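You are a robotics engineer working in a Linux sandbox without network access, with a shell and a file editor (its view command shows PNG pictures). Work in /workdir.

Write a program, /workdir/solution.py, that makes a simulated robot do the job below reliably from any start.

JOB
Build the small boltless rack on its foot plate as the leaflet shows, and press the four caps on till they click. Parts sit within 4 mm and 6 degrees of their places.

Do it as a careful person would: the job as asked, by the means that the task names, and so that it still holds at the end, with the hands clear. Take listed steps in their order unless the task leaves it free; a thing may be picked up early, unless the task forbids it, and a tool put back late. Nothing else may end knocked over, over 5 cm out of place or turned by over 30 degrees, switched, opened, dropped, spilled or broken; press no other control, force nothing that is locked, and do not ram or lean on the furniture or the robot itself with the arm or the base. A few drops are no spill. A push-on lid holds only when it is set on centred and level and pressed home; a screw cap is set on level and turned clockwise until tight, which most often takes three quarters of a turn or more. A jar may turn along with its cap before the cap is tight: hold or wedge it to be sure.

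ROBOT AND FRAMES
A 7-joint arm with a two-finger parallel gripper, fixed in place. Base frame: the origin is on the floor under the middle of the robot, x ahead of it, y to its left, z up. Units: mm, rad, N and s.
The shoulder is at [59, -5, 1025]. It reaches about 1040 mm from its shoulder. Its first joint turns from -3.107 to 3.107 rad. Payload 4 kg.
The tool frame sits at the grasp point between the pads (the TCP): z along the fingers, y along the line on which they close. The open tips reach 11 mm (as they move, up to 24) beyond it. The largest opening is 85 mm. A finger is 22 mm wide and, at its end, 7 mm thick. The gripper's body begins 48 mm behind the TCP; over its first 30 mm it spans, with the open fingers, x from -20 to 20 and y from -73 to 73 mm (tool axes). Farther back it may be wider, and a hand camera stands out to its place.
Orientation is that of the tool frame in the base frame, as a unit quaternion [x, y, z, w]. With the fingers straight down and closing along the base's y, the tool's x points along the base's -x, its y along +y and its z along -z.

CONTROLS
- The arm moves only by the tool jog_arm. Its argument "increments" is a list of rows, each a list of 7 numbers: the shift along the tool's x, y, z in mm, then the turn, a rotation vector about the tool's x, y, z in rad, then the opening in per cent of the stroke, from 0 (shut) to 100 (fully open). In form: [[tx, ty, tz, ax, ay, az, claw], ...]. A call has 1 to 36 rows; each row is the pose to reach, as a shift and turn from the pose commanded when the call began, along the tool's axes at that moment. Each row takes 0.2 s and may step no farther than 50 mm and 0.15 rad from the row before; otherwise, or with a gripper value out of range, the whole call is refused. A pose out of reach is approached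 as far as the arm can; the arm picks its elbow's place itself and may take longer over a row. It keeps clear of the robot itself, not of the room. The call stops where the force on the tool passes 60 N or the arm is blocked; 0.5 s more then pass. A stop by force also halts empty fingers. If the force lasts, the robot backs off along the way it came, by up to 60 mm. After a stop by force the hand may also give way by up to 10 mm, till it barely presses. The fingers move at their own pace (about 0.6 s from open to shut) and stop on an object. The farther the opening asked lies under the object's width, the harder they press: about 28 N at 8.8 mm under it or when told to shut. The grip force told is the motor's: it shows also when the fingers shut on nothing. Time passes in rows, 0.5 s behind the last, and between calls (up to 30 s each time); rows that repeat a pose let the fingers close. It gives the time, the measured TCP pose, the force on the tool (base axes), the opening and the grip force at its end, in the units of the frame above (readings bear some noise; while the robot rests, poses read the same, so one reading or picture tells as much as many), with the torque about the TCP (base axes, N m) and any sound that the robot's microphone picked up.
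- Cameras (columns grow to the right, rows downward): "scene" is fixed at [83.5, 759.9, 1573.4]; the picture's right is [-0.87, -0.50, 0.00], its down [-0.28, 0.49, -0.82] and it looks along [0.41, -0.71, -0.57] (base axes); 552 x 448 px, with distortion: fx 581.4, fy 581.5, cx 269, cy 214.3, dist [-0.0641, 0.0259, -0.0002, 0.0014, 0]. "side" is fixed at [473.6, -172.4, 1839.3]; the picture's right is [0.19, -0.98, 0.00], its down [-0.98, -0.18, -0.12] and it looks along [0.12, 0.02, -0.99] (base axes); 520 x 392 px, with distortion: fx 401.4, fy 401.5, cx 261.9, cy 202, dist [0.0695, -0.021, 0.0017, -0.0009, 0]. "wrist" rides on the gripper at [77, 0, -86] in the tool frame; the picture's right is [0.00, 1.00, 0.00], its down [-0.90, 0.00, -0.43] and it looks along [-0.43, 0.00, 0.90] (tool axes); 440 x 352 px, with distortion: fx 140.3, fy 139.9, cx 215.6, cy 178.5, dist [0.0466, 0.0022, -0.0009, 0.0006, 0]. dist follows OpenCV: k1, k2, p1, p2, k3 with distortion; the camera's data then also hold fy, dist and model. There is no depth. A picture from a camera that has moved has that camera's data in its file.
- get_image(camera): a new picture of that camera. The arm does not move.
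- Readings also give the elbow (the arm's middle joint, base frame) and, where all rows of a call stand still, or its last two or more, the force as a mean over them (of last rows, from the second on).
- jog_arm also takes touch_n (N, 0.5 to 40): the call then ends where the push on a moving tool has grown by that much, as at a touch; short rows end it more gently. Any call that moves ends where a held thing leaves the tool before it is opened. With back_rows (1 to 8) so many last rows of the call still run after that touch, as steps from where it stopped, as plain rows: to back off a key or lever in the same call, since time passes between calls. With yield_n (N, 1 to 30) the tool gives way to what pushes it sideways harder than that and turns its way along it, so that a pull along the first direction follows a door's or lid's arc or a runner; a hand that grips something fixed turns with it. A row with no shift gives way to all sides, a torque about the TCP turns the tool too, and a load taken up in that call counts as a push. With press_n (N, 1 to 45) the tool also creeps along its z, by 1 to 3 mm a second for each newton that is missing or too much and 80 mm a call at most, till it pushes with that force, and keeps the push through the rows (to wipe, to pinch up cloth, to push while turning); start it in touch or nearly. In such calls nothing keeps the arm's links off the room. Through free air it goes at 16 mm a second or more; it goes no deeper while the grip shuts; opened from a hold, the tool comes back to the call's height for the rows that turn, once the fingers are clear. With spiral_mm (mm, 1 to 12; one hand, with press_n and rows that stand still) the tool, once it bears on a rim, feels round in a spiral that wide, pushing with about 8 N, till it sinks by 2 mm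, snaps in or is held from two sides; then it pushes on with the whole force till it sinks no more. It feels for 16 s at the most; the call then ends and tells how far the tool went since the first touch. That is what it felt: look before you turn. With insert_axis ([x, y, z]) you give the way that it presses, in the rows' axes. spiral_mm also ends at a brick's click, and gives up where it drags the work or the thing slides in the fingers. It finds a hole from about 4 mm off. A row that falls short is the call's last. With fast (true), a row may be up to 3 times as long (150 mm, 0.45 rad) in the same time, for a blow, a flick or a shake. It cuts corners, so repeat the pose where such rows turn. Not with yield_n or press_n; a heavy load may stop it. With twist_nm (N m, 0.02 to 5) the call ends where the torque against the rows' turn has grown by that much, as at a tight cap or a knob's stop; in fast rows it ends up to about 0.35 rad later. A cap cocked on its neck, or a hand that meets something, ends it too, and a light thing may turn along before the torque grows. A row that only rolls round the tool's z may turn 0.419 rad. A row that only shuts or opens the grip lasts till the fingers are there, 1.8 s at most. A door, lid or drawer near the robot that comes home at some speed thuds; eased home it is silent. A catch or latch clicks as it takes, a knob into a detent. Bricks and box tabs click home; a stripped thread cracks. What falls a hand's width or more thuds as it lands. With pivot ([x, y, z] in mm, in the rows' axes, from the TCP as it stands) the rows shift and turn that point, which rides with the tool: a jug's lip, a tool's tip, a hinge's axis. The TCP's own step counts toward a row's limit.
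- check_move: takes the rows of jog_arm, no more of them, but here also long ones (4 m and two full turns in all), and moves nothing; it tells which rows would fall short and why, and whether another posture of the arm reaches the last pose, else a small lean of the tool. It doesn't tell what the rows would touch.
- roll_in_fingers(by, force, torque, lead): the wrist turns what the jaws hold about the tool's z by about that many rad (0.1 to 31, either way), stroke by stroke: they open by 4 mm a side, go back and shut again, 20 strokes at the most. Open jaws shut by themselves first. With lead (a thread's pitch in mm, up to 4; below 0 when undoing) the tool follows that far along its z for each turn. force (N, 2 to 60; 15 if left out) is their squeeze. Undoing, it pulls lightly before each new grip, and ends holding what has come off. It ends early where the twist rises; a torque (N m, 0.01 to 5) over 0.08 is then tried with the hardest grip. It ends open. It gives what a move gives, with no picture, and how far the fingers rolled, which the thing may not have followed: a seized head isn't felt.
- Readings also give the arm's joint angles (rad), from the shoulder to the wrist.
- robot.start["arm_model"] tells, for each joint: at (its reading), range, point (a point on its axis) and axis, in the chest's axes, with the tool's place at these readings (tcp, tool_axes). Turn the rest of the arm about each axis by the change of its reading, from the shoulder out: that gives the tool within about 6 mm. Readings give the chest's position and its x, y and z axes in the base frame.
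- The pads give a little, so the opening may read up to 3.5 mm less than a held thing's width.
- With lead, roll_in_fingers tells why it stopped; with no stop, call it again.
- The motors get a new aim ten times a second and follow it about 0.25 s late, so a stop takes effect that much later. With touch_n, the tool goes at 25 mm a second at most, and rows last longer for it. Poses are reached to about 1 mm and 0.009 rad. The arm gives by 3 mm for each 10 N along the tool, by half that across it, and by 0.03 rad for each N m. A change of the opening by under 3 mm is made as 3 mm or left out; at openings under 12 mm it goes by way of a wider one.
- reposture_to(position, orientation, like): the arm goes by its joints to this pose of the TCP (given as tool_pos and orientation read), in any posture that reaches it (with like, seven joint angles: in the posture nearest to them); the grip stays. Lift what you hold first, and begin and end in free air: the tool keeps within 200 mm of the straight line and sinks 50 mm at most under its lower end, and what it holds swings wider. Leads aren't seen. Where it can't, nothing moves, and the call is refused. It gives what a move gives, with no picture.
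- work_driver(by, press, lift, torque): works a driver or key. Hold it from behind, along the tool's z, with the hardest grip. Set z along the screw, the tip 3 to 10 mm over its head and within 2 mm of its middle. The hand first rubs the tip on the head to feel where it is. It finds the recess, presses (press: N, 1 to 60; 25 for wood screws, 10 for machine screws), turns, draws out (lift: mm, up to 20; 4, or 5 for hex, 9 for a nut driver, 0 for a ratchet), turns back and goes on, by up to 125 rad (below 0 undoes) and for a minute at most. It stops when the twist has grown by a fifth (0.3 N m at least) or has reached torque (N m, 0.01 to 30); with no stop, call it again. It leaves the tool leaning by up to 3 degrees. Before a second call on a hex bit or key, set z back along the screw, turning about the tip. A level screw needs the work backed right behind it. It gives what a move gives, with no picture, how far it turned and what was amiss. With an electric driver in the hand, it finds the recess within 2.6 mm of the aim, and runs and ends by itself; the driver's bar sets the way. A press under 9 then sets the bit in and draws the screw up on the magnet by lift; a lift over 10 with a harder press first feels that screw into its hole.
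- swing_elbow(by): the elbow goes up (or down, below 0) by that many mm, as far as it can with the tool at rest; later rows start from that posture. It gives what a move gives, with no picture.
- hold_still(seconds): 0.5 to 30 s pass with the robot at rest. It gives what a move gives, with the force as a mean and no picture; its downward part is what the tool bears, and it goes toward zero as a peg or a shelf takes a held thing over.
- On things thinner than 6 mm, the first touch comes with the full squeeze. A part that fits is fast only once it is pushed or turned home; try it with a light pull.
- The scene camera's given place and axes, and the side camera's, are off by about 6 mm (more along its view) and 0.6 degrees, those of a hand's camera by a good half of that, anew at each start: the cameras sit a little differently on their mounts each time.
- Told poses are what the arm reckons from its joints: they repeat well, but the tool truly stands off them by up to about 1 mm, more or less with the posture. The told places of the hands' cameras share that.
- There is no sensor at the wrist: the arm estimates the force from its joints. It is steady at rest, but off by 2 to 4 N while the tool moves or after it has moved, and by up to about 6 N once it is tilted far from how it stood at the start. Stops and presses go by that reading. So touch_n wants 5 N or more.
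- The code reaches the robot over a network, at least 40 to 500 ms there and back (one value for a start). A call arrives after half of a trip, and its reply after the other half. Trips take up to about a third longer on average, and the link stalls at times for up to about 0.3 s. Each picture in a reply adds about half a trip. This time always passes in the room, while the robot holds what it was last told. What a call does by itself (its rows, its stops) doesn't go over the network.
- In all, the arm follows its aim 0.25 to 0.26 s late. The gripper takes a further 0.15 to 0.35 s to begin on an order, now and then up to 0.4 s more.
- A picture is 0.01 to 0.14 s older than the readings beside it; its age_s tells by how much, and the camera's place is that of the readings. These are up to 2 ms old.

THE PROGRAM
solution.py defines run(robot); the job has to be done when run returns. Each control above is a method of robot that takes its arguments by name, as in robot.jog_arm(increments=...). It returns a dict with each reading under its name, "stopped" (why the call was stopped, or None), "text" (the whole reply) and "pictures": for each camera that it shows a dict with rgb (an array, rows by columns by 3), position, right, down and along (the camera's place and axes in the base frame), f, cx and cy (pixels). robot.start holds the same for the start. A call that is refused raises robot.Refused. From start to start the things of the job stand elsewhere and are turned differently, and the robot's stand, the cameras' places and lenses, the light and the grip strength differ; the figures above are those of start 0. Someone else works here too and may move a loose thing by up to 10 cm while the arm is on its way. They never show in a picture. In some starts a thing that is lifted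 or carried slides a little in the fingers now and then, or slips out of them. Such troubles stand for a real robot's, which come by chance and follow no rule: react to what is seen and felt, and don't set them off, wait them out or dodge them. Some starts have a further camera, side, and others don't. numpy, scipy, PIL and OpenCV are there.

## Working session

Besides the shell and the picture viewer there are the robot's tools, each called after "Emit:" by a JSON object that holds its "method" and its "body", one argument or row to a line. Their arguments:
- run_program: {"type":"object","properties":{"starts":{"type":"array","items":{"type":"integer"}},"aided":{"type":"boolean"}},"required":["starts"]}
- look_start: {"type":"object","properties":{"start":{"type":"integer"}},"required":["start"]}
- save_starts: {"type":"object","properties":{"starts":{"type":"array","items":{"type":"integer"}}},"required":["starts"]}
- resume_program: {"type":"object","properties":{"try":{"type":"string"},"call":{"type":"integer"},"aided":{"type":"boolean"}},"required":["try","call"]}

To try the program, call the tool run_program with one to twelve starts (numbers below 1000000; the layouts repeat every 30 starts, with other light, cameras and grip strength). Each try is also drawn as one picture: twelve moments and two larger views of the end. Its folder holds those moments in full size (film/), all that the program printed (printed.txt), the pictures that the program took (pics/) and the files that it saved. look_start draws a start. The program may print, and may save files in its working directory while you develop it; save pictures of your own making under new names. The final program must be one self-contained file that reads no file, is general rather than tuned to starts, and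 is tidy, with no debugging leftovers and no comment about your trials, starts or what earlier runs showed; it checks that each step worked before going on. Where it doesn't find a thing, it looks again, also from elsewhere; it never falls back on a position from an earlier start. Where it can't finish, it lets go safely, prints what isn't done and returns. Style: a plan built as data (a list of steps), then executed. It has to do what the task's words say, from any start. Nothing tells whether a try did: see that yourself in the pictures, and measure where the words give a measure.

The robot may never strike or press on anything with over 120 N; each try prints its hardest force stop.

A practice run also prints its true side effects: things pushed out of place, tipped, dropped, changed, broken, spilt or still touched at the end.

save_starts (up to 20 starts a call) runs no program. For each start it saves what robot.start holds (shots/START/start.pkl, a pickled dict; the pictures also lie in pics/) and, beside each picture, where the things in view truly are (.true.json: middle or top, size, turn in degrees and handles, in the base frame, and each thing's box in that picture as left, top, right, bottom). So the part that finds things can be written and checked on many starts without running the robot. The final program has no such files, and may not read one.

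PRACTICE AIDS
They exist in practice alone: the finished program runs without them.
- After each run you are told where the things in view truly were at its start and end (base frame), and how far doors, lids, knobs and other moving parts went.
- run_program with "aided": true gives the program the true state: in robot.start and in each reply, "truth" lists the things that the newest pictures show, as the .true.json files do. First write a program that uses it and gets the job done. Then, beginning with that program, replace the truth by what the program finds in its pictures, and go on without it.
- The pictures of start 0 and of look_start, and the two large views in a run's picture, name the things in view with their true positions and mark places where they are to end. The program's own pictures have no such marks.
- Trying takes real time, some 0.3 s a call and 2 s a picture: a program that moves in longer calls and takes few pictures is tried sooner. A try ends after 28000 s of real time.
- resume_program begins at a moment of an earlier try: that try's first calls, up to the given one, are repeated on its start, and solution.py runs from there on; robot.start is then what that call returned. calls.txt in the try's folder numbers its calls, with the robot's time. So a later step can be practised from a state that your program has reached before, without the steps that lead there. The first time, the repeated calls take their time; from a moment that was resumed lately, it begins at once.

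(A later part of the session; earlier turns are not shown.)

```bash
cd /workdir; cat src/d_find.py
```

```text
# ---------------------------------------------------------------- finding things

LAYERS = TABLE + np.arange(4, 200, CELL)
BATCH = 10000  # so many points are traced at a time, to spare memory


def at_height(xy, z):
    return np.concatenate([xy, np.full(xy.shape[:-1] + (1,), z)], -1)


def evidence(points, colour, views, blockers=Boxes([])):
    """For each point, the share of the views of it that show a colour; and their number."""
    flat = points.reshape(-1, 3)
    total = np.zeros((len(flat), 2), np.float32)
    for view, first in itertools.product(views, range(0, len(flat), BATCH)):
        batch = flat[first:first + BATCH]
        uv, seen = view.project(batch)
        seen[seen] = ~blockers.hide(view.eye, batch[seen])
        suits = view.colours(uv[seen])
        total[first + np.flatnonzero(seen)] += suits[:, [colour, ANY]] * suits[:, [ANY]]
    showing, count = total.T.reshape((2,) + points.shape[:-1])
    return showing / np.maximum(count, 1), count


def table_top(views):
    """Mask of the table on the floor plan."""
    green = ndimage.binary_opening(evidence(at_height(FLOOR_PLAN, TABLE), GREEN, views)[0] > 0.6, iterations=3)
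    labels = ndimage.label(green)[0]
    sizes = np.bincount(labels.ravel())
    mask = np.zeros(green.shape, np.uint8)
    cells = np.argwhere(green & (sizes[labels] > 0.1 * sizes[1:].max(initial=0)))
    if len(cells):
        cv2.fillConvexPoly(mask, cv2.convexHull(cells[:, ::-1].astype(np.int32)), 1)
    return mask > 0


def quality(part, views, scenery):
    """One figure for how well the views bear a part's pose out; about 0.8 where it is right."""
    seen = agreement(part, views, scenery)
    return seen.outline * ramp(seen.colour, 0.2, 0.6) * ramp(seen.judged, 5, 25)


def best_fit(shape, guesses, prior, views, scenery):
    """Fits each guessed pose, and returns the part that fits best with its quality."""
    fitted = []
    for T in guesses:
        part = Part(shape, T)
        near = sorted((v for v in views if v.colours(v.project(part.centre[None])[0])[0, ANY] > 0.5
                       and v.project(part.centre)[1]), key=lambda v: np.linalg.norm(v.eye - part.centre))[:8]
        fit({part: prior}, near, scenery, (3, 2, 1.5, 1))
        fitted.append((quality(part, near, scenery), len(fitted), part, near))
    finalists = []
    for _, _, part, near in sorted(fitted, reverse=True)[:3]:
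        fit({part: prior}, near, scenery, (1.5, 1, 0.7))
        finalists.append((quality(part, views, scenery), len(finalists), part))
    score, _, part = max(finalists)
    return part, score


def plausible(part, others):
    """Whether a part would rest on something, and be neither inside another one nor a print on the leaflet."""
    solids = Boxes([(p.T, p.shape.solid) for p in others])
    leaflets = Boxes([(p.T, p.shape.solid) for p in others if p.shape is LEAFLET])
    points = apply(part.T, part.shape.points)
    lowest = points[:, 2].min()
    rests = lowest > TABLE - 8 and (lowest < TABLE + 22 or solids.distance(points).min() < 4)
    foreign = Boxes([(p.T, p.shape.solid) for p in others if {p.shape, part.shape} != {CAP, POST}])
    buried = np.mean(foreign.distance(part.centre + 0.6 * (points - part.centre)) < 0)
    return rests and buried < 0.35 and leaflets.distance(part.centre) > 9


def rectangles(patch, half, count=3):
    """The best places (x, y, yaw) for a rectangle in a map of a colour."""
    span = np.arange(-(n := math.ceil((np.hypot(*half) + 20) / CELL)), n + 1) * CELL
    dx, dy = np.meshgrid(span, span, indexing='ij')
    best, yaws = np.full(patch.shape, -1.0), np.zeros(patch.shape)
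    for yaw in np.arange(0, np.pi, np.pi / 60):
        c, s = math.cos(yaw), math.sin(yaw)
        beyond = np.maximum(np.abs(c * dx + s * dy) - half[0], np.abs(c * dy - s * dx) - half[1])
        inside, rim, ring = beyond < 0, (beyond < 0) & (beyond > -16), (beyond >= 0) & (beyond < 16)
        kernel = 0.5 * inside / inside.sum() + 0.5 * rim / rim.sum() - 0.8 * ring / ring.sum()
        score = cv2.filter2D(patch, -1, kernel.astype(np.float32), borderType=cv2.BORDER_CONSTANT)
        yaws[score > best] = yaw
        best = np.maximum(best, score)
    peaks = np.argwhere((best == ndimage.maximum_filter(best, 15)) & (best > 0.2))
    peaks = sorted(map(tuple, peaks), key=lambda cell: -best[cell])[:count]
    return [(*FLOOR_PLAN[cell], yaws[cell]) for cell in peaks]


def find_flat(shape, views, known):
    """Looks for the plate, the deck, the holder or the leaflet."""
    solids, table = Boxes([(p.T, p.shape.solid) for p in known]), views[0].camera.table
    half = (210, 20) if shape is LEAFLET else shape.high[:2]
    for lift in (0, 25, 130, 165) if shape is DECK else (0,):
        points = at_height(FLOOR_PLAN[table], TABLE + lift + (2 if shape is LEAFLET else 12))
        patch = np.zeros(table.shape, np.float32)
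        patch[table] = evidence(points, shape.colour, views, solids)[0]
        guesses = []
        for x, y, yaw in rectangles(patch, half):
            if shape is LEAFLET:
                yaw += np.pi * (y * math.cos(yaw) < x * math.sin(yaw))
                foot = pose(turn(Z, yaw), (x, y, TABLE)) @ pose(turn(X, -LEAFLET_LEAN), (0, -20, 5))
                guesses += [foot @ shift((slide, 0, 0)) for slide in (-15, 0, 15)]
            else:
                turns = (0, np.pi / 2) if shape is HOLDER else (0,)
                guesses += [pose(turn(Z, yaw + more), (x, y, TABLE + lift)) for more in turns]
        if guesses:
            part, score = best_fit(shape, guesses, FREE if lift else RESTING, views, known)
            if shape is DECK:
                tilted, better = best_fit(shape, lookalikes(part), FREE, views, known)
                part, score = (tilted, better) if better > score + 0.08 else (part, score)
            if score > 0.3 and (shape is LEAFLET or plausible(part, known)):
                return part
    return None


def carve(views, region):
    """Indices of the cells over a region of the floor plan through which the table is not seen."""
    columns = np.argwhere(region)
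    cells = []
    for k, z in enumerate(LAYERS):
        left, green = np.arange(len(columns)), np.zeros(len(columns))
        points = at_height(FLOOR_PLAN[region], z)
        for view in views:
            uv, seen = view.project(points[left])
            green[left[seen]] += view.colours(uv[seen])[:, [GREEN, ANY]].prod(1)
            left = left[green[left] < 1.5]
        cells.append(np.c_[columns[left], np.full(len(left), k)].astype(np.int16))
    return np.concatenate(cells)


def slender_cells(colour, cells, region, views, known):
    """Centres and weights of the cells that belong to something small of a colour, not yet known."""
    points = np.c_[FLOOR_PLAN[cells[:, 0], cells[:, 1]], LAYERS[cells[:, 2]]]
    maybe = evidence(points, colour, views)[0] > 0.25
    for part in known:
        margin = 12 if part.shape is LEAFLET else 3
        maybe[maybe] = Boxes([(part.T, part.shape.solid)]).distance(points[maybe], 15) > margin
    cells, points = tuple(cells[maybe].T), points[maybe]
    share, count = evidence(points, colour, views, Boxes([(p.T, p.shape.solid) for p in known]))
    volume = np.zeros(FLOOR_PLAN.shape[:2] + LAYERS.shape, np.float32)
    volume[cells] = ramp(share, 0.4, 0.9) * (count > 1.5)
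    weight = ndimage.uniform_filter(volume, 3)[cells]
    volume[~region] = 1
    weight -= 1.5 * ndimage.uniform_filter(volume, 15, mode='constant')[cells]
    return points[weight > 0.25], weight[weight > 0.25]


def strongest_rod(points, weight, length, rng):
    """Middle, axis and members of the rod of that length which holds most of the weighted points."""
    seeds = points[rng.choice(len(points), (2, 6000), p=weight / weight.sum())]
    spans = np.linalg.norm(seeds[1] - seeds[0], axis=1)
    pairs = seeds[:, (spans > 0.25 * length) & (spans < length)][:, :500]
    middles = np.r_[pairs.mean(0), at_height(seeds[0, :100, :2], TABLE + length / 2)]
    axes = np.r_[unit(pairs[1] - pairs[0]), np.tile(Z, (100, 1))]

    def members(middle, axis, radius):
        along = (points - middle) @ axis
        return (np.abs(along) < length / 2 + 6) & (((points - middle) ** 2).sum(1) - along ** 2 < radius ** 2)

    middle, axis = max(zip(middles, axes), key=lambda rod: weight[members(*rod, 10)].sum())
    for _ in range(4):
        inside = members(middle, axis, 15)
        if inside.sum() < 5:
            break
        mean = np.average(points[inside], 0, weight[inside])
        axis = np.linalg.eigh(np.cov(points[inside].T, aweights=weight[inside]))[1][:, 2]
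        middle = mean + axis * np.percentile((points[inside] - mean) @ axis, (2, 98)).mean()
    return middle, axis, members(middle, axis, 18)


def rod_guesses(shape, middle, axis):
    """Poses of a post or beam round a rod, and the prior to fit them with."""
    if shape is POST and abs(axis[2]) > 0.96:
        return [pose(turn(Z, yaw), (*middle[:2], TABLE + base))
                for yaw in np.arange(6) * np.pi / 6 for base in (0, 15)], UPRIGHT
    guesses = []
    for direction in (axis, -axis) if shape is POST else (axis,):
        side = unit(np.cross(Z, direction) + 1e-6)
        up = np.cross(direction, side)
        for roll in (0, 0.8, np.pi / 2, 2.4) if shape is POST else np.arange(4) * np.pi / 2:
            frame = np.c_[side, up, direction] if shape is POST else np.c_[direction, side, up]
            T = pose(turn(direction, roll) @ frame, middle) @ shift(-shape.middle)
            sunk = TABLE - apply(T, shape.corners)[:, 2].min()
            guesses += [shift(Z * rise) @ T for rise in ((sunk, 0) if -12 < sunk < -4 else (max(sunk, 0),))]
    return guesses, FREE


def cap_guesses(middle):
    """Poses of a cap round a point, upright or on its side, and the prior to fit them with."""
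    lies = [np.eye(3), turn(X, np.pi / 2)]
    guesses = []
    for lie, yaws in zip(lies, (3, 6)):
        for yaw in np.arange(yaws) * np.pi / 6:
            T = pose(turn(Z, yaw) @ lie, middle) @ shift(-CAP.middle)
            guesses.append(shift(Z * max(TABLE - apply(T, CAP.corners)[:, 2].min(), -3)) @ T)
    return guesses, stiffness(np.eye(4), 10, (0.1, 0.1, 1))


def overturned(shape, T):
    """The pose upside down that looks most like T."""
    return T @ about(SHEET_LEVEL * Z if shape is DECK else shape.middle, turn(X, np.pi))


def lookalikes(part):
    """The part's pose, and others that it may have been mistaken for from afar."""
    if part.shape is POST:  # its slots repeat along it
        return [T @ shift(11.25 * k * Z) for T in (part.T, overturned(POST, part.T)) for k in range(-2, 3)]
    if part.shape is BEAM:
        return [part.T] + rod_guesses(BEAM, part.centre, part.T[:3, 0])[0]
    return [part.T] + (cap_guesses(part.centre)[0] if part.shape is CAP else [overturned(DECK, part.T)])


def blackness(cap, views, scenery):
    """How strongly the views show a cap's open end as black as only its hollow is."""
    mouth, out = apply(cap.T, skin([box(8, 8, (0, 0))], 4)), -cap.T[:3, 2]
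    blockers, total = Boxes([(p.T, p.shape.boxes) for p in scenery]), 0.0
    for view in views:
        ray = view.eye - mouth.mean(0)
        pixels = 27 * view.focal[0] * (ray @ out) / (ray @ ray)
        if pixels > 4 and view.sees(mouth, blockers).all():
            light = np.percentile(sample(view.features, view.project(mouth)[0])[:, 0], 15)
            total += min(pixels, 10) * np.clip(math.log((0.12 + 0.12 * max(out[2], 0)) / light), -0.7, 0.7)
    return total


def orient(part, views, scenery):
    """Turns the pose of a cap or beam over if the views show its hollow or its hooks on the other side."""
    def support(T):
        if part.shape is CAP:
            return blackness(Part(CAP, T), views, scenery) + T[2, 2]
        seen = agreement(Part(BEAM, T), views, scenery)
        return (seen.outline - 0.5) * seen.judged + 3 * T[2, 2]

    if part.shape in (CAP, BEAM):
        part.T = max(part.T, overturned(part.shape, part.T), key=support)


def stands_on_table(part):
    return part.T[2, 2] > 0.9999 and abs(part.T[2, 3] - TABLE) < 2


def settle(part, views, scenery):
    """Sets a part level, and down on the table if that is near, unless the views speak against it."""
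    R = part.T[:3, :3]
    k = np.abs(R[2]).argmax()
    level = about(part.centre, aligning(R[:, k] * np.sign(R[2, k]), Z)) @ part.T
    hover = apply(level, part.shape.corners)[:, 2].min() - TABLE
    if abs(R[2, k]) < 0.97 or hover < -4.5 and part.shape is POST and k != 2:
        return
    T, prior = (shift(-hover * Z) @ level, RESTING) if hover < 7 else (level, UPRIGHT)
    trial, score = best_fit(part.shape, [T], prior, views, scenery)
    if score > quality(part, views, scenery) - 0.04:
        part.T = trial.T


def find_small(shape, count, points, weight, views, known, least):
    """Looks among weighted points for so many posts, beams or caps, however they lie."""
    rng, found = np.random.default_rng(len(points)), []
    for _ in range(count + (14 if shape is CAP else 5)):
        if len(found) == count or len(points) < 10:
            break
        if shape is CAP:
            near = np.linalg.norm(points - points[weight.argmax()], axis=1) < 18
            middle = np.average(points[near], 0, weight[near])
            used, (guesses, prior) = np.linalg.norm(points - middle, axis=1) < 24, cap_guesses(middle)
        else:
            middle, axis, used = strongest_rod(points, weight, (shape.high - shape.low).max(), rng)
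            guesses, prior = rod_guesses(shape, middle, axis)
        part, score = best_fit(shape, guesses, prior, views, known + found)
        if score > least and plausible(part, known + found):
            settle(part, views, known + found)
            orient(part, views, known + found)
            found.append(part)
            used |= Boxes([(part.T, shape.solid)]).distance(points) < 8
        points, weight = points[~used], weight[~used]
    return found


def missing(parts):
    return Counter(WANTED) - Counter(p.shape for p in parts)


def find_missing(parts, views, region, least, vacancies):
    """Adds to the list of parts whatever of the job is not in it and shows in a region of the floor plan.

    The poses that vacancies gives for a shape are tried first.
    """
    cells = None
    for shape in missing(parts):
        for T in vacancies(shape):
            part, score = best_fit(shape, [T], UPRIGHT, views, parts)
            if missing(parts)[shape] and score > least and gap(part.T, T)[0] < 4:
                parts.append(part)
        if shape in (POST, BEAM, CAP):
            cells = carve(views, region) if cells is None else cells
            for colour in (DARK, SPOT) if shape is CAP else (shape.colour,):
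                if count := missing(parts)[shape]:
                    points, weight = slender_cells(colour, cells, region, views, parts)
                    parts += find_small(shape, count, points, weight, views, parts, least)
        elif missing(parts)[shape] and (part := find_flat(shape, views, parts)):
            parts.append(part)
```

```bash
cd /workdir; cat src/g_build.py
```

```text
# ---------------------------------------------------------------- the job

BEAM_DROP, DECK_DROP = 14.4, 8.0
# How far above its seat a part is lined up, and from what height on down it is in.
HOVER = {POST: 42.0, BEAM: 68.0, DECK: 54.0, CAP: 22.0}
ENTERED = {POST: 17.0, BEAM: 9.0, DECK: 5.5, CAP: 8.0}
SLIDE = {POST: 34, BEAM: 18, DECK: 18, CAP: 14}  # how far a part can slide down in the fingers and still be held
CORNERS, SIDES = list(itertools.product((-1, 1), repeat=2)), [(0, -1), (0, 1)]
PLACES = {POST: CORNERS, BEAM: SIDES, DECK: [(0, 0)], CAP: CORNERS}
HOME = (0, 500, 1060, 0, -0.2, 0)
# Where the hand stands to look the table over, in the planner's coordinates with the bearing in degrees.
SURVEY = [(bearing, 450, 1030, 0, 0, roll)
          for bearing, roll in ((52, -0.3), (30, 0.5), (8, -0.5), (-14, 0.5), (-36, -0.5), (-54, 0.3))] + \
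         [(bearing, 660, 1010, 0, -0.4, roll)
          for bearing, roll in ((-44, -0.2), (-26, 0.4), (-8, -0.4), (10, 0.4), (28, -0.4), (46, 0.2))] + \
         [(bearing, 365, 1005, 0, 0, 2.3) for bearing in (32, 2, -28)]
OUTSKIRTS = [(bearing, 350, 995, 0, 0, -2.4) for bearing in (-42, -14, 14, 42)] + \
            [(bearing, 800, 1070, 0, -0.6, 0) for bearing in (36, 20, 4, -12, -28, -44)]
SURVEY_SKEWS = [(0, 0, 0, 0, 0, 0), (7, -10, -15, 0, 0, 0.3), (-7, 20, -5, 0, -0.1, -0.3)]
SEARCH = [radius * np.array([math.cos(a), math.sin(a), 0])
          for radius, count in ((0, 2), (1.4, 6), (2.8, 10)) for a in np.arange(count) * 2 * np.pi / count]

Step = namedtuple('Step', 'title action site', defaults=[()])


def turns(shape):
    """The turns that leave a shape as it is."""
    count = 4 if shape is CAP else 2
    return np.array([pose(turn(Z, 2 * np.pi * k / count)) for k in range(count)])


def misplacement(part, T):
    """How far the farthest corner of a part is from where it would be at pose T."""
    corners = part.shape.corners
    return np.linalg.norm(each(T @ turns(part.shape), corners) - apply(part.T, corners), axis=2).max(1).min()


def separation(part, other):
    """The gap between two parts as seen from above."""
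    first, second = (apply(p.T, p.shape.points)[:, :2] for p in (part, other))
    return KDTree(first).query(second)[0].min()


class Builder:
    """Knows where the parts are, and carries out the steps of the plan."""

    def __init__(self, robot):
        self.arm = Arm(robot)
        self.parts, self.camera, self.surveys = [], None, 0
        self.planner = Planner(self.arm.shoulder, self.parts)
        self.held = self.in_hand = self.grasp = self.doubtful = None
        self.site, self.pressed, self.queried = np.eye(4), set(), set()

    # ---- where things are and belong

    def all(self, shape):
        return [p for p in self.parts if p.shape is shape]

    @property
    def plate(self):
        if not self.all(PLATE):
            raise Trouble('the foot plate was not found')
        return self.all(PLATE)[0]

    def nominal(self, shape, place):
        """Where the leaflet puts a part; a place is a pair of signs along and across the plate."""
        beam = SOCKET_FLOOR + POCKET_TOP - BEAM_DROP
        height = {POST: SOCKET_FLOOR, BEAM: beam, DECK: beam + 24 - DECK_DROP,
                  CAP: SOCKET_FLOOR + POST_LENGTH - CAP_DEPTH}[shape]
        return self.plate.T @ shift((SOCKET_X * place[0], SOCKET_Y * place[1], height))

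    def at(self, shape, place):
        """The part that sits at a place of the rack, if any."""
        T = self.nominal(shape, place)
        return next((p for p in self.all(shape) if p is not self.held and misplacement(p, T) < 6.5), None)

    def filled(self):
        """The sites of the rack, each a shape and a place, at which a part sits."""
        places = [(shape, place) for shape in PLACES for place in PLACES[shape]] if self.all(PLATE) else []
        return [site for site in places if self.at(*site)]

    def vacancies(self, shape):
        """The poses of the rack's empty places for a shape."""
        places = PLACES.get(shape, []) if self.all(PLATE) else []
        return [self.nominal(shape, place) for place in places if not self.at(shape, place)]

    def fitted(self):
        return [self.at(*site) for site in self.filled()]

    def loose(self):
        fitted = self.fitted()
        return [p for p in self.parts if p.shape in PLACES and p not in fitted]

    def removable(self):
        """The fitted parts that bear no other. Caps overhang the deck, and one that has clicked locks the rack."""
        bearing = [part for site in self.filled() for part in self.bearers(*site)]
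        free = [part for part in self.fitted() if part not in bearing]
        return [] if self.pressed else [part for part in free if part.shape is CAP] or free

    def relocate(self, part, T):
        """Notes a new pose of a part; the plate takes along what is fitted on it."""
        for other in self.fitted() if part.shape is PLATE else ():
            other.T = T @ inv(part.T) @ other.T
        part.T = T

    def bearers(self, shape, place):
        """The parts that take a part at this place."""
        if shape is POST:
            return [self.plate]
        wanted = {CAP: [(POST, place)], BEAM: [(POST, (i, place[1])) for i in (-1, 1)],
                  DECK: [(BEAM, side) for side in SIDES] + [(POST, corner) for corner in CORNERS]}
        parts = [self.at(*bearer) for bearer in wanted[shape]]
        if None in parts:
            raise Trouble(f'what should bear the {shape.name} is not in place')
        return parts

    def seat(self, shape, place, bearers):
        """Where a part goes, given how its bearers stand."""
        T = self.nominal(shape, place)
        if shape is CAP:
            top = apply(bearers[0].T, POST_LENGTH * Z)
            return pose(turn(Z, math.atan2(bearers[0].T[1, 0], bearers[0].T[0, 0])), np.r_[top[:2], T[2, 3]])
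        if shape is BEAM:
            ends = [min(apply(post.T, [(s * 13, 0, POCKET_TOP) for s in (-1, 1)]),
                        key=lambda p: np.linalg.norm(p - T[:3, 3])) for post in bearers]
            along = unit((ends[1] - ends[0]) * (1, 1, 0))
            return pose(aligning(T[:3, 0], along) @ T[:3, :3], np.r_[np.mean(ends, 0)[:2], T[2, 3]])
        if shape is DECK:
            beams, posts = [inv(T) @ p.T for p in bearers[:2]], [inv(T) @ p.T for p in bearers[2:]]
            yaw = np.mean([math.atan(B[1, 0] / B[0, 0]) for B in beams])
            return T @ pose(turn(Z, yaw), (np.mean([P[0, 3] for P in posts]), np.mean([B[1, 3] for B in beams]), 0))
        return T

    # ---- looking

    def look(self):
        return View(self.camera, *self.arm.picture())

    def look_round(self, part):
        """Pictures of a part from two sides."""
        height = 150 if part.shape in (BEAM, DECK) else 70
        views = []
        for T in sorted(self.planner.viewpoints(part.centre, height, self.arm.opening),
                        key=lambda T: gap(T, self.arm.tool)):
            self.travel(T)
            views.append(self.look())
        return views

    def others(self, part):
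        return [p for p in self.parts if p is not part]

    def tour(self, stations):
        """Pictures from those of the stations that are free, each time from slightly other places."""
        stations = np.add(stations, SURVEY_SKEWS[self.surveys % len(SURVEY_SKEWS)])
        stations = self.planner.poses(np.c_[np.radians(stations[:, 0]), stations[:, 1:]])
        roomy = self.planner.clearance(stations, 85, self.planner.room()) > 15
        shots = []
        for T in stations[roomy & np.isfinite(self.planner.strain(stations))]:
            if self.route(T):
                self.travel(T)
                shots.append(self.arm.picture())
        if self.camera is None:
            self.calibrate(shots)
        return [View(self.camera, *shot) for shot in shots]

    def calibrate(self, shots):
        """Finds the table, and how the camera sits on its mount."""
        self.camera = Camera([picture for picture, _, _ in shots])
        views = [View(self.camera, *shot) for shot in shots]
        self.camera.table = table_top(views)
        large = []
        for shape in (PLATE, LEAFLET, DECK):
            large += filter(None, [find_flat(shape, views, large)])
        fit({p: RESTING for p in large if p.shape is not LEAFLET}, views, large, (3, 3, 2, 1.5, 1, 1, 0.7), True)

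    def survey(self):
        """Looks the whole table over: checks the known parts and finds the others."""
        self.go_home()
        self.arm.grip(85)
        first, views = not self.parts, self.tour(SURVEY)
        self.review(views)
        self.doubtful = None
        self.search(views, 0.52)
        if missing(self.parts):
            views += self.tour(OUTSKIRTS)
            self.search(views, 0.42)
        if first:
            lying = [p for p in self.parts if p.shape is not LEAFLET]
            fit({p: RESTING for p in lying}, views, self.parts, (1.5, 1, 0.7), True)
        self.surveys += 1

    def review(self, views):
        """Forgets the parts that are no longer where they were, and one that gave trouble, to find them anew."""
        fitted = self.fitted()
        for part in list(self.parts):
            trial = Part(part.shape, part.T)
            fit({trial: RESTING}, views, self.others(part), (2, 1.5, 1, 0.7))
            seen = agreement(trial, views, self.others(part))
            gone = seen.judged > 30 and (seen.outline < (0.3 if part in fitted else 0.45) or seen.colour < 0.3)
            if gone or part is self.doubtful:
                self.parts.remove(part)
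            elif seen.judged > 30 and part not in fitted:
                self.relocate(part, trial.T)

    def search(self, views, least):
        """Finds missing parts in the views, and looks closely at those that have fallen or been moved."""
        known = list(self.parts)
        near = np.linalg.norm(FLOOR_PLAN - self.arm.shoulder[:2], axis=2) < 980
        region = ndimage.binary_dilation(self.camera.table, iterations=3) & near
        find_missing(self.parts, views, region, least, self.vacancies)
        for plate in self.all(PLATE):  # its corners keep their names, however often it is found anew
            plate.T = self.site = min(plate.T @ turns(PLATE), key=lambda T: gap(T, self.site)[1])
        if (DECK, (0, 0)) in self.filled():  # it hides posts and beams, and could not lie there without them
            mistaken = [p for p in self.loose() if p.shape in (POST, BEAM)]
            hidden = [Part(shape, T) for shape in (POST, BEAM) for T in self.vacancies(shape)]
            self.parts[:] = [p for p in self.parts if p not in mistaken] + hidden
        for part in [p for p in self.loose() if p not in known]:
            if self.surveys or not stands_on_table(part):
                both, others = self.look_round(part) + views, self.others(part)
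                part.T = best_fit(part.shape, lookalikes(part), FREE, both, others)[0].T
                settle(part, both, others)
                orient(part, both, others)
                if quality(part, both, others) < 0.4:
                    self.parts.remove(part)

    def watch(self, view):
        """Raises trouble if the table shows where a near part should be; once for each, since a survey settles it."""
        for part in self.others(self.held):
            if part not in self.queried and np.linalg.norm(part.centre - view.eye) < 400:
                seen = agreement(part, [view], self.parts)
                if seen.judged > 20 and seen.bare > 0.5 and seen.outline < 0.4:
                    self.queried.add(part)
                    raise Trouble(f'the {part.shape.name} is not where it was')

    def confirm(self, part, view):
        """Corrects a resting part's pose from a near view; less must show of one that a survey has borne out."""
        trial = Part(part.shape, part.T)
        fit({trial: RESTING}, [view], self.others(part), (4, 3, 2, 1.5, 1, 0.7))
        seen = agreement(trial, [view], self.others(part))
        if seen.outline - seen.bare / 2 < (0.2 if part in self.queried else 0.35):
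            self.queried.add(part)
            raise Trouble(f'the {part.shape.name} is not where it was')
        part.T = trial.T

    def see_held(self, view):
        """Finds how the part sits in the fingers, where it may have slid down and turned."""
        part, others = self.held, self.others(self.held)
        before, closing = view.tool @ self.in_hand, view.tool[:3, 1]
        pivot, across = apply(before, self.grasp.contact), unit(np.cross(closing, Z))
        frame = pose(np.c_[across, closing, np.cross(across, closing)])
        swing = 0.003 if part.shape is CAP else 0.04  # a cap is too small to show its tilt

        def trial(drop, angle, move, twist, reaches):
            guess = Part(part.shape, shift(-drop * Z) @ about(pivot, turn(closing, angle)) @ before)
            fit({guess: stiffness(frame, move, twist, pivot - guess.centre)}, [view], others, reaches)
            seen = agreement(guess, [view], others)
            score = (seen.outline * seen.judged + 6) / (seen.judged + 20) - seen.bare - gap(guess.T, before)[1] / 2
            return score, seen.outline, guess.T

        score, _, part.T = trial(0, 0, (0.5, 0.3, 0.1), (0.005, 0.008, 0.005), (2, 1.5, 1, 0.7))
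        angles = (0,) if part.shape is CAP else 0.06 * np.arange(-3, 4)
        slides = itertools.product(range(0, SLIDE[part.shape], 4), angles)
        better, outline, slid = max((trial(drop, angle, (0.7, 0.3, 3), (0.003, swing, 0.003), (3, 2, 1.5, 1, 0.7))
                                     for drop, angle in slides), key=lambda result: result[0])
        if better > score + 0.1 and outline > 0.5:
            part.T = slid
        self.in_hand = inv(view.tool) @ part.T

    def see_rack(self, views, parts):
        """Corrects the poses of the plate and of the given parts on it from near views."""
        plate, trial = self.plate, Part(PLATE, self.plate.T)
        tie = stiffness(np.eye(4), (2, 2, 0.5), (0.002, 0.002, 0.01))
        fit({trial: tie}, views, self.others(plate), (2, 1.5, 1, 0.7))
        self.relocate(plate, trial.T)
        tie = stiffness(np.eye(4), (0.8, 0.8, 0.1), (0.002, 0.002, 0.03))
        fit({p: tie for p in parts if p is not plate}, views, self.parts, (1.5, 1, 0.7))
        seen = agreement(plate, views, self.parts)
        if seen.judged > 80 and seen.outline < 0.25:
            raise Trouble('the foot plate is not where it was')

    def inspect(self, part, place):
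        """Checks from two sides that a part which was let go sits at its place."""
        shape, bearers = part.shape, self.bearers(part.shape, place)
        part.T = self.seat(shape, place, bearers)
        views = self.look_round(part)
        self.see_rack(views, [part] + bearers)
        tilts = [(0, 0, 0)] + [sign * 0.06 * axis for sign in (-1, 1) for axis in (X, Y)]
        guesses = [part.T] + [raised(part.T @ pose(turn(tilt)), 6) for tilt in tilts]
        free, score = best_fit(shape, guesses, stiffness(np.eye(4), 3, 0.03), views, self.others(part))
< truncated lines 290-305 >
...          raise Trouble('there is no free path')
        path = []
        for p, q in zip(corners, corners[1:]):
            size = max(np.linalg.norm((q - p)[:3] * (max(p[1], q[1]), 1, 1)) / 42,
                       (abs(q[0] - p[0]) + np.linalg.norm(q[3:5] - p[3:5]) + abs(q[5] - p[5])) / 0.13)
            shares = np.linspace(0, 1, math.ceil(1.7 * size) + 3)[1:]
            path += [p + (q - p) * s for s in shares - 0.7 * np.sin(2 * np.pi * shares) / (2 * np.pi)]
        self.arm.follow(self.planner.poses(path))
        if self.held and not self.gripping():
            raise Trouble(f'the {self.held.shape.name} fell out of the fingers')

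    def rise_clear(self, height):
        """Raises the hand by up to a height, as far as the arm reaches."""
        column = np.array([raised(self.arm.tool, h) for h in spaced(0, height, 10)])
        reachable = np.cumprod(self.planner.posture(column)[1] < 730).sum()
        if reachable > 1:
            self.arm.move(column[reachable - 1], 10)

    def go_home(self):
        """Raises the empty hand and brings the arm into its usual posture."""
        if self.arm.tool[2, 3] < 1000:
            high = self.planner.poses((self.planner.polar(self.arm.tool[:3, 3])[0], *HOME[1:]))[0]
            if self.route(high) is None:
                self.rise_clear(1000 - self.arm.tool[2, 3])
            self.travel(high)
        here = self.planner.coordinates(self.arm.tool)
        if abs(self.arm.joints[2]) > 1 or self.arm.joints[1] < 0 or abs(self.arm.joints[6]) > 1.8:
            home = self.planner.poses((np.clip(here[0], -0.8, 0.8), *HOME[1:]))
            if not self.arm.reposture(home[0], self.planner.posture(home)[0][0]):
                here[5] += 2 * np.pi * np.sign(self.arm.joints[6]) * (here[5] * self.arm.joints[6] < -2)
                self.arm.follow(self.planner.poses(np.linspace(here, (here[0], *HOME[1:]), 34)[1:]))
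                self.arm.reposture(home[0], self.planner.posture(home)[0][0])

    def gripping(self):
        """Whether the fingers stand as far apart as the part of the last grasp is wide."""
        width = self.grasp.width
        return max(1.2, width - 3.5) < self.arm.opening < width + 2.5

    def take(self, move):
        """Looks at the part from above its grip, grips it and lifts it. Fails where it lies otherwise than planned."""
        part, arm, planned = move.part, self.arm, move.part.T
        self.planner.tried.append(part.T @ move.roll @ move.G)
        arm.grip(move.opening)
        self.travel(raised(part.T @ move.roll @ move.G, move.rise))
        view = self.look()
        self.watch(view)
        self.confirm(part, view)
        tool = part.T @ move.roll @ move.G
        if misplacement(part, planned) > 2 and not self.planner.approachable(
                part, part.T, tool, move.width, ((move.opening - move.width) / 2,)):
            return False
        arm.reach(raised(tool, move.rise))
        if arm.feel(tool, 10, 5):
            arm.move(raised(tool, move.rise))
            raise Trouble(f'the hand met something on its way down to the {part.shape.name}')
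        arm.grip(0)
        self.grasp = move
        if not self.gripping():
            arm.grip(move.opening)
            arm.move(raised(tool, move.rise))
            raise Trouble(f'the fingers did not close on the {part.shape.name}')
        in_hand = inv(arm.tool) @ part.T
        contact = apply(in_hand, move.contact)
        squared = about(contact, aligning(in_hand[:3, :3] @ move.G[:3, 1], Y))
        self.held, self.in_hand = part, shift(-contact[1] * Y) @ squared @ in_hand
        arm.move(raised(arm.tool, 30), 8)
        return True

    def let_go(self):
        """Opens the fingers and withdraws the hand upward."""
        part, arm = self.held, self.arm
        part.T, self.held = arm.tool @ self.in_hand, None
        arm.grip(max(13, self.grasp.width + 7))
        self.rise_clear(self.planner.rise(part.shape, part.T, arm.tool))

    def set_down(self, T):
        """Puts the held part down at a pose on the table."""
        part = self.held
        self.travel(raised(T @ inv(self.in_hand), 25))
        view = self.look()
        self.see_held(view)
        self.watch(view)
        self.arm.reach(raised(T @ inv(self.in_hand), 20))
        self.arm.feel(raised(T @ inv(self.in_hand), -4), 6, 1.5)
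        self.let_go()
        part.T = T

    def insert(self, goal, place):
        """Lines the held part up over its seat by sight, and lowers it in by feel."""
        arm, shape = self.arm, self.held.shape
        bearers = self.bearers(shape, place)
        variant = inv(self.seat(shape, place, bearers)) @ goal

        def target(height, offset=(0, 0, 0)):
            return raised(self.seat(shape, place, bearers) @ shift(offset) @ variant @ inv(self.in_hand), height)

        def line_up(height):
            for _ in range(3):
                view = self.look()
                self.see_held(view)
                self.see_rack([view], bearers)
                distance, angle = gap(arm.tool, target(height))
                if distance < 2.5 and angle < 0.02:
                    return
                arm.reach(target(height))

        def entered(offset):
            arm.feel(target(-4, offset))
            height = arm.tool[2, 3] - target(0)[2, 3]
            if not 3 < height < ENTERED[shape]:
                return height <= 3
            arm.feel(target(-4, offset), 12)
            self.see_held(self.look())
            return gap(arm.tool, target(0))[1] < (0.035 if shape in (BEAM, DECK) else 0.15)

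        height = HOVER[shape]
        self.travel(target(height))
        self.planner.tried.append(target(0))
        arm.clicked = False
        for count, offset in enumerate(SEARCH):
            if count in (0, 1, 4, 8, 13):
                line_up(height)
            arm.reach(target(height, offset))
            if entered(offset):
                return self.let_go()
            height = max(arm.tool[2, 3] - target(0)[2, 3], ENTERED[shape]) + 8
            arm.move(raised(arm.tool, 8), 6)
        raise Trouble(f'the {shape.name} would not go in')

    def recover(self):
        """Gets the hand empty and free after trouble."""
        part = self.held
        if part and not self.gripping():
            self.parts.remove(part)
            self.held = None
        self.rise_clear(60 if self.arm.tool[2, 3] < 1000 else 0)
        if self.held:
            part.T = self.arm.tool @ self.in_hand
            for T in itertools.islice(self.planner.refuges(part, self.in_hand, self.grasp.width, self.camera.table), 8):
                if self.route(raised(T @ inv(self.in_hand), 25)):
                    self.set_down(T)
                    break
            else:
                self.arm.feel(raised(self.arm.tool, TABLE - self.arm.tool[2, 3]), 6)
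                self.let_go()
            self.doubtful = part

    def set_aside(self, part):
        """Moves a part to a free spot on the table; tells whether it could."""
        for _ in range(2):
            move = self.planner.way_aside(part, self.camera.table)
            if move and self.take(move):
                self.set_down(move.goal)
                return True
        return False

    def extricate(self, part):
        """Sets aside the parts that hem one in, the nearest first, till that one can be set aside too."""
        fixtures = [p for p in self.parts if p.shape not in PLACES]
        if Planner(self.arm.shoulder, fixtures).way_aside(part, self.camera.table):
            for _ in range(8):
                if self.set_aside(part):
                    return
                neighbours = self.removable() + [p for p in self.loose() if p is not part and separation(p, part) < 50]
                if not any(map(self.set_aside, sorted(neighbours, key=lambda p: separation(p, part)))):
                    return

    # ---- the steps

    def clear_site(self):
        """Sets aside the loose parts that the rack would hem in before their turn comes."""
        shapes = list(PLACES)
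        for part in [p for p in self.loose() if separation(p, self.plate) < 130]:
            stages = shapes[:shapes.index(part.shape) + 1]
            nearer = shift(5 * unit((part.centre - self.plate.centre) * (1, 1, 0)))
            rack = [Part(shape, nearer @ self.nominal(shape, place)) for shape in stages for place in PLACES[shape]]
            fitted = self.fitted()
            rest = [p for p in self.parts if p not in fitted and p.shape not in stages[:-1]]
            if not Planner(self.arm.shoulder, rack + rest).way_aside(part, self.camera.table):
                self.extricate(part)

    def right_deck(self):
        """Turns the deck over by one end, should it have fallen on its ribs."""
        arm, deck = self.arm, next((p for p in self.all(DECK) if p.T[2, 2] < -0.5), None)
        if deck is None:
            return
        self.doubtful, move = deck, self.planner.way_over(deck, self.camera.table)
        if move is None:
            raise Trouble('the deck lies upside down where it cannot be turned')
        back = shift(-move.rise * Z)
        arm.grip(move.opening)
        self.travel(deck.T @ move.roll @ move.G @ back)
        self.confirm(deck, self.look())
        pick, place = deck.T @ move.roll @ move.G, move.goal @ move.G
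        arm.reach(pick @ back)
        if arm.feel(pick, 10, 5):
            arm.move(pick @ back)
            raise Trouble('the hand met something on its way to the end of the deck')
        arm.grip(0)
        self.held, self.in_hand, self.grasp = deck, inv(move.G), move
        arm.move(raised(pick, hang(pick, move.G) + 15), 8)
        self.travel(raised(place, hang(place, move.G) + 15))
        arm.move(raised(place, hang(place, move.G)), 5)
        self.held, deck.T = None, move.goal
        arm.grip(move.opening)
        arm.move(place, 6)
        arm.move(place @ back, 6)
        self.survey()

    def next_move(self, shape, place):
        """The best move to bring a loose part to a place or nearer to it; else the part is freed for a new start."""
        seat = self.seat(shape, place, self.bearers(shape, place))
        tips = 0.08 * np.arange(-5, 6) if shape is BEAM else (0,)  # a tipped beam can be set farther out
        goals = [(seat @ S @ about(5 * Z, turn(X, tip)), 2 * (tip != 0) + 12 * abs(tip))
                 for S in turns(shape) for tip in tips]
        loose = [p for p in self.loose() if p.shape is shape]
        if not loose:
            raise Trouble(f'no loose {shape.name} was found')
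        move = self.planner.choose(loose, goals, HOVER[shape], self.camera.table)
        if move is None:
            for part in loose:
                self.extricate(part)
            raise Trouble(f'no {shape.name} could be reached')
        return move

    def put(self, shape, place):
        """Brings a loose part to its place on the rack, by way of the table if it must be gripped anew."""
        self.planner.visited.clear()
        for _ in range(7):
            if self.at(shape, place):
                return
            if abs(self.arm.joints[2]) > 1.3:
                self.go_home()
            move = self.next_move(shape, place)
            if not self.take(move):
                continue
            if not move.final:
                self.set_down(move.goal)
                self.planner.visited.append(move.goal)
                continue
            self.insert(move.goal, place)
            if shape is CAP:
                (self.pressed.add if self.arm.clicked else self.pressed.discard)(place)
            self.inspect(move.part, place)
            return self.planner.tried.clear()
        raise Trouble(f'the {shape.name} could not be brought to its place')

    def press(self, shape, place):
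        """Presses a cap home with the tips of the shut fingers, till it is heard to click."""
        self.put(shape, place)
        if place in self.pressed:
            return
        arm, cap = self.arm, self.at(shape, place)
        self.inspect(cap, place)
        tool = self.planner.pressing_pose(cap)
        if tool is None:
            raise Trouble('the cap cannot be reached')
        arm.grip(0)
        self.travel(raised(tool, 12))
        arm.clicked = False
        for force in (34, 40, 45):
            arm.reach(raised(tool, 12))
            if not arm.feel(raised(tool, -10), 8):
                raise Trouble('the cap is not where it was')
            arm.bear_down(force)
            arm.move(raised(tool, 12), 6)
            if arm.clicked:
                self.pressed.add(place)
                return self.rise_clear(30)
        raise Trouble('the cap did not click')

    def done(self, step):
        """Whether a step's result stands, by the latest pictures and the clicks that were heard."""
        if not step.site:
            return True
        return step.site in self.filled() and (step.action == 'put' or step.site[1] in self.pressed)

    def make_plan(self):
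        """The steps in the leaflet's order; places far from the robot come first."""
        def sites(shape):
            radius = {place: self.planner.polar(self.nominal(shape, place)[:3, 3])[1] for place in PLACES[shape]}
            return enumerate(((shape, place) for place in sorted(radius, key=radius.get, reverse=True)), 1)

        plan = [Step('clear round the plate', 'clear_site')]
        plan += [Step(f'stand post {n}', 'put', site) for n, site in sites(POST)]
        plan += [Step(f'hook in beam {n}', 'put', site) for n, site in sites(BEAM)]
        plan += [Step('have the deck right way up', 'right_deck')]
        plan += [Step('lay the deck on', 'put', site) for _, site in sites(DECK)]
        plan += [Step(f'set cap {n} on', 'put', site) for n, site in sites(CAP)]
        plan += [Step(f'press cap {n} home', 'press', site) for n, site in sites(CAP)]
        return plan


def run(robot):
    """Works through the plan. After trouble, and at the end, the table is surveyed and what is missing is done."""
    builder, plan, setbacks = Builder(robot), [], Counter()
    while max(setbacks.values(), default=0) < 6:
        title = 'look the table over'
        try:
            builder.recover()
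            builder.survey()
            plan = plan or builder.make_plan()
            if all(map(builder.done, plan)):
                print('The rack is built and its four caps have clicked home.')
                return
            for step in plan:
                title = step.title
                getattr(builder, step.action)(*step.site)
            setbacks['last look'] += 1
        except (Trouble, ValueError) as trouble:  # a fit without a solution raises ValueError
            print(f'{title}: {trouble}')
            setbacks[title] += 1
    with contextlib.suppress(Trouble, ValueError):
        builder.recover()
    print('Not done:', ', '.join(step.title for step in plan if not builder.done(step)) or 'the whole rack')
```

```bash
cd /workdir; cat t25.py t17.py dev.py ed.py; cat sv.sh lg.sh build.sh
```

```text
exec(open('/workdir/dev.py').read())
near=np.linalg.norm(FLOOR_PLAN-(60,0),axis=2)<980
_bf=best_fit
def best_fit(shape,g,pr,V,sc):
    p,s=_bf(shape,g,pr,V,sc)
    if shape is POST and len(g)>1:
        lf=Boxes([(q.T,q.shape.solid) for q in sc if q.shape is LEAFLET])
        print('   cand',np.round(p.centre),'up %.2f'%p.T[2,2],'q %.2f'%s,np.array(agreement(p,V,sc)),plausible(p,sc),'leaf %.0f'%lf.distance(p.centre))
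    return p,s
for run,n in (('029',177),('021',147)):
    V,old,table,T=survey_data(run,n); V[0].camera.table=table
    b=Builder.__new__(Builder); b.parts=parts=[]; b.held=None
    print(n,len(V)); find_missing(parts,V,ndimage.binary_dilation(table,iterations=3)&near,.52,b.vacancies)
    o=[p for p in parts if p.shape is not POST or p.centre[0]<850]
    t=Part(POST,pose(turn(Z,np.radians(115)),(874,-133,740))); fit({t:RESTING},V,o); print(' true',t.centre,quality(t,V,o),np.array(agreement(t,V,o)))
    ph=[p for p in old if p.shape is POST and p.centre[0]>850][0]; print(' logged',ph.centre,quality(ph,V,o),plausible(ph,o))
exec(open('/workdir/dev.py').read())
def fresh():
    b=Builder.__new__(Builder); b.parts=[]; b.held=None; b.pressed=set(); return b
near=np.linalg.norm(FLOOR_PLAN-(60,0),axis=2)<980
for a in sys.argv[1:]:
    run,n,*last=a.split(':'); n=int(n); t=time.time()
    if last:
        K=len(glob.glob(f'runs/{run}_start{n}/s[0-9]*.pkl')); S=[snap(run,n,k) for k in range(K-15,K)]; V=[s[0] for s in S]; table=V[0].camera.table
        T=[]
        for s in S:
            for x in s[3]['truth'] or []:
                if not any(x['name']==y['name'] and np.abs(np.subtract(x['centre'],y['centre'])).max()<4 for y in T): T.append(x)
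    else:
        V,_,table,T=survey_data(run,n); V[0].camera.table=table
    b=fresh(); parts=b.parts
    find_missing(parts,V,ndimage.binary_dilation(table,iterations=3)&near,.52,b.vacancies)
    print(a,'%.0fs'%(time.time()-t),'fitted',len(b.filled()),[x for x in compare(parts,T) if not x.startswith('leaf')],'minq',[round(float(min([quality(p,V,parts) for p in parts if p.shape is s],default=-1)),2) for s in (POST,BEAM,CAP)],flush=True)
import glob,pickle,sys,time,json,os
from PIL import Image,ImageDraw
for f in sorted(glob.glob('/workdir/src/*.py')): exec(compile(open(f).read(),f,'exec'))
from mont import mont
S8=[0,2,3,5,12,14,17,22,25,26,27,28]
def rec(n,run='008'): return pickle.load(open(f'runs/{run}_start{n}/log.pkl','rb'))
def alltruth(L):
    out=[]
    for t,c,r in L:
        for x in r.get('truth',[]):
            if not any(x['name']==y['name'] and np.abs(np.subtract(x['centre'],y['centre'])).max()<4 for y in out): out.append(x)
    return out
NAMES={'rack foot plate':PLATE,'rack post':POST,'rack beam':BEAM,'rack deck':DECK,'post cap':CAP}
def tparts(T):
    out=[]
    for x in T:
        s=NAMES.get(x['name'])
        if s is None or x['tilt']>3: continue
        out.append(Part(s,pose(turn(Z,np.radians(x['yaw'])),(*x['centre'][:2],x['foot_top_z'][0]))))
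    return out
np.set_printoptions(precision=2,suppress=True,linewidth=200)
def toolT(r): return pose(Rotation.from_quat(r['orientation']).as_matrix(),r['tool_pos'])
def mkviews(L):
    L=[x for x in L if x[1]=='wrist']
    cam=Camera([r['pictures']['wrist'] for t,c,r in L]); V=[]
    for t,c,r in L:
        rd=r['reading']; v=View(cam,r['pictures'][c],toolT(rd),rd['width']); v.rgb=r['pictures'][c]['rgb']; v.tag=t; V.append(v)
    return cam,V
def overlay(v,parts,crop=None,sc=3,scenery=(),match=True,around=None,half=50):
    if around is not None:
        u=v.project(np.array([around]))[0][0]; crop=(int(u[0])-half,int(u[1])-half,int(u[0])+half,int(u[1])+half)
    crop=crop or (0,0,*v.size)
    im=Image.fromarray(v.rgb).crop(crop); im=im.resize((im.size[0]*sc,im.size[1]*sc),Image.BICUBIC); d=ImageDraw.Draw(im)
    B=Boxes([(p.T,p.shape.boxes) for p in dict.fromkeys(list(parts)+list(scenery))])
    for p in parts:
        e=visible_edges(v,p.shape,p.T,B)
        if len(e[0])==0: continue
        uv=v.project(apply(p.T,e[0]))[0]
        for (x,y),o in zip((uv+0.5-crop[:2])*sc,e[4]): d.ellipse((x-.8,y-.8,x+.8,y+.8),fill=(255,0,0) if o else (255,0,255))
    return im
def yawof(T): return np.degrees(math.atan2(T[1,0],T[0,0]))
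NAMES2=dict(NAMES); NAMES2.update({'post holder':HOLDER,'rack leaflet':LEAFLET})
def compare(parts,T,verbose=False):
    out=[];used=set()
    for x in T:
        s=NAMES2.get(x['name'])
        if s is None: continue
        c=[p for p in parts if p.shape is s]
        def cen(p):
            P=apply(p.T,s.boxes.reshape(-1,3) if s is LEAFLET else s.corners); return p.centre if s is not LEAFLET else apply(p.T,[0,0,162])
        if not c: out.append('MISS '+s.name+str(x['centre'])); continue
        p=min(c,key=lambda p:np.linalg.norm(cen(p)-x['centre'])); d=cen(p)-x['centre']
        if np.linalg.norm(d)>25: out.append('MISS '+s.name+str(x['centre'])); continue
        used.add(p); tilt=np.degrees(np.arccos(np.clip(p.T[2,2],-1,1)))
        per=90 if s is CAP else 180
        dy=(yawof(p.T)-x['yaw']+per/2)%per-per/2 if x['tilt']<30 else 0
        if s is LEAFLET: tilt=0
        if verbose or np.abs(d).max()>(8 if s is LEAFLET else 2.5) or abs(dy)>4 or abs(tilt-x['tilt'])>3: out.append('%s%s d%s y%.1f t%.0f/%d'%(s.name,np.round(x['centre']).astype(int).tolist(),np.round(d,1).tolist(),dy,tilt,x['tilt']))
    out+=['EXTRA %s %s'%(p.shape.name,np.round(p.centre).tolist()) for p in parts if p not in used]
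    return out
SH={s.name:s for s in WANTED}
def loadparts(n): return [Part(SH[k],T) for k,T in pickle.load(open(f'/tmp/parts{n}.pkl','rb'))]
def wire(v,items,crop=None,sc=2,gamma=1):
    crop=crop or (0,0,*v.size)
    im=Image.fromarray(np.clip((v.rgb/255.)**gamma*255,0,255).astype('u1')).crop(crop); im=im.resize((im.size[0]*sc,im.size[1]*sc),Image.BICUBIC); d=ImageDraw.Draw(im)
    for T,boxes in items:
      for b in boxes:
        for i,j,k in ((0,1,2),(1,2,0),(2,0,1)):
            for sj in(0,1):
                for sk in (0,1):
                    P=np.zeros((20,3)); P[:,i]=np.linspace(b[0,i],b[1,i],20); P[:,j]=b[sj,j]; P[:,k]=b[sk,k]
                    uv,ok=v.project(apply(T,P)); uv=(uv[ok]+.5-crop[:2])*sc
                    if len(uv)>1: d.line([tuple(x) for x in uv],fill=(255,0,0))
    return im

class _Cam: pass
def snap(run,n,k):
    s=pickle.load(open(f'runs/{run}_start{n}/s{k:03d}.pkl','rb'))
    c=Camera.__new__(Camera); c.error=s['error']; c.tint=s['tint']; c.table=pickle.load(open(sorted(glob.glob(f'runs/{run}_start{n}/survey*.pkl'))[0],'rb'))['table']
    v=View(c,*s['shot']); v.rgb=s['shot'][0]['rgb']
    parts=[Part(SH[a],T) for a,T,h in s['parts']]
    held=next((p for p,(a,T,h) in zip(parts,s['parts']) if h),None)
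    if held: held.T=v.tool@s['in_hand']
    return v,parts,held,s

def survey_data(run,n,k0=0):
    f=sorted(glob.glob(f'runs/{run}_start{n}/survey*.pkl'))[0]; d=pickle.load(open(f,'rb'))
    S=[pickle.load(open(f'runs/{run}_start{n}/s{k:03d}.pkl','rb')) for k in range(k0,40) if os.path.exists(f'runs/{run}_start{n}/s{k:03d}.pkl')]
    S=[s for s in S if s['error'] is None]
    cam=Camera([s['shot'][0] for s in S]); cam.error=d['error']; cam.table=d['table']; V=[]
    for s in S: v=View(cam,*s['shot']); v.rgb=s['shot'][0]['rgb']; V.append(v)
    T=[]
    for s in S:
        for x in s['truth'] or []:
            if not any(x['name']==y['name'] and np.abs(np.subtract(x['centre'],y['centre'])).max()<4 for y in T): T.append(x)
    return V,[Part(SH[a],T_) for a,T_,h in d['parts']],d['table'],T

def last_survey(run,n,k=-1):
    f=sorted(glob.glob(f'runs/{run}_start{n}/survey*.pkl'))[k]; d=pickle.load(open(f,'rb'))
    parts=[Part(SH[a],T_) for a,T_,h in d['parts']]
    b=Builder.__new__(Builder); b.parts=parts; b.camera=_Cam(); b.camera.table=b.table=d['table']; b.planner=Planner(np.array([60,0,1024.8]),parts); b.held=None; b.pressed=set()
    return b
def plan_view(parts,extra=(),sc=1.0):
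    im=Image.new('RGB',(int(1100*sc),int(720*sc)),(200,230,200)); d=ImageDraw.Draw(im)
    def P(p): return ((400-p[1])*sc,(1020-p[0])*sc)
    for T,boxes,col in [(p.T,p.shape.solid,(0,0,0)) for p in parts]+[(T,b,(255,0,0)) for T,b in extra]:
        for b in boxes:
            c=apply(T,skin([b],1e4)); h=cv2.convexHull(c[:,:2].astype('f4'))[:,0]
            d.polygon([P(p) for p in h],outline=col)
    return im
def near(run,n,c,ks,m=8):
    L=[]
    for k in ks:
        try: v,parts,held,s=snap(run,n,k)
        except Exception as e: continue
        uv,ok=v.project(np.array([c],float))
        if ok[0] and v.colours(uv)[0,6]>.5: L.append((np.linalg.norm(v.eye-c),k,v))
    return sorted(L,key=lambda x:x[0])[:m]
def pics(run,n,t0,t1): return [int(l.split()[-1]) for l in open(f'runs/{run}_start{n}/log.txt') if ' PIC ' in l and t0<float(l.split()[0])<t1]
def sub(f,a,b,n=1):
    f='/workdir/src/'+f if '/' not in f else f
    s=open(f).read(); assert s.count(a)>=1,(f,a); assert n==0 or s.count(a)==1,('ambiguous',f,a); open(f,'w').write(s.replace(a,b))
def between(f,a,b,new):
    f='/workdir/src/'+f if '/' not in f else f
    s=open(f).read(); i=s.index(a); j=s.index(b,i) if b else len(s); open(f,'w').write(s[:i]+new+s[j:])
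#!/bin/bash
# sv.sh run start from to : short story
awk -v a=${3:-0} -v b=${4:-99999} '$1>=a && $1<=b' /workdir/runs/$1_start$2/log.txt | grep -E "SURVEY|TROUBLE|DROP|orient|TAKE|Error" | sed -e 's/SURVEY cpu.*leaf[^ ]* post[^ ]*/SV/' -e 's/contact \[[^]]*\] //' -e 's/roll 0.00 //' -e 's/open [0-9.]* //' -e 's/\. /,/g' -e 's/  */ /g' | cut -c1-${5:-290}
#!/bin/bash
# lg.sh run start : log without jogs and pictures
grep -v "^ *[0-9.]* *\.[0-9]* jog" /workdir/runs/$1_start$2/log.txt | grep -v PIC | cut -c1-${3:-200}
#!/bin/bash
cd /workdir
if [ "$1" = final ]; then cat src/*.py > solution.py; else cat src/*.py debug_tail.py $1 > solution.py; fi
python -c "import solution" && echo built
```

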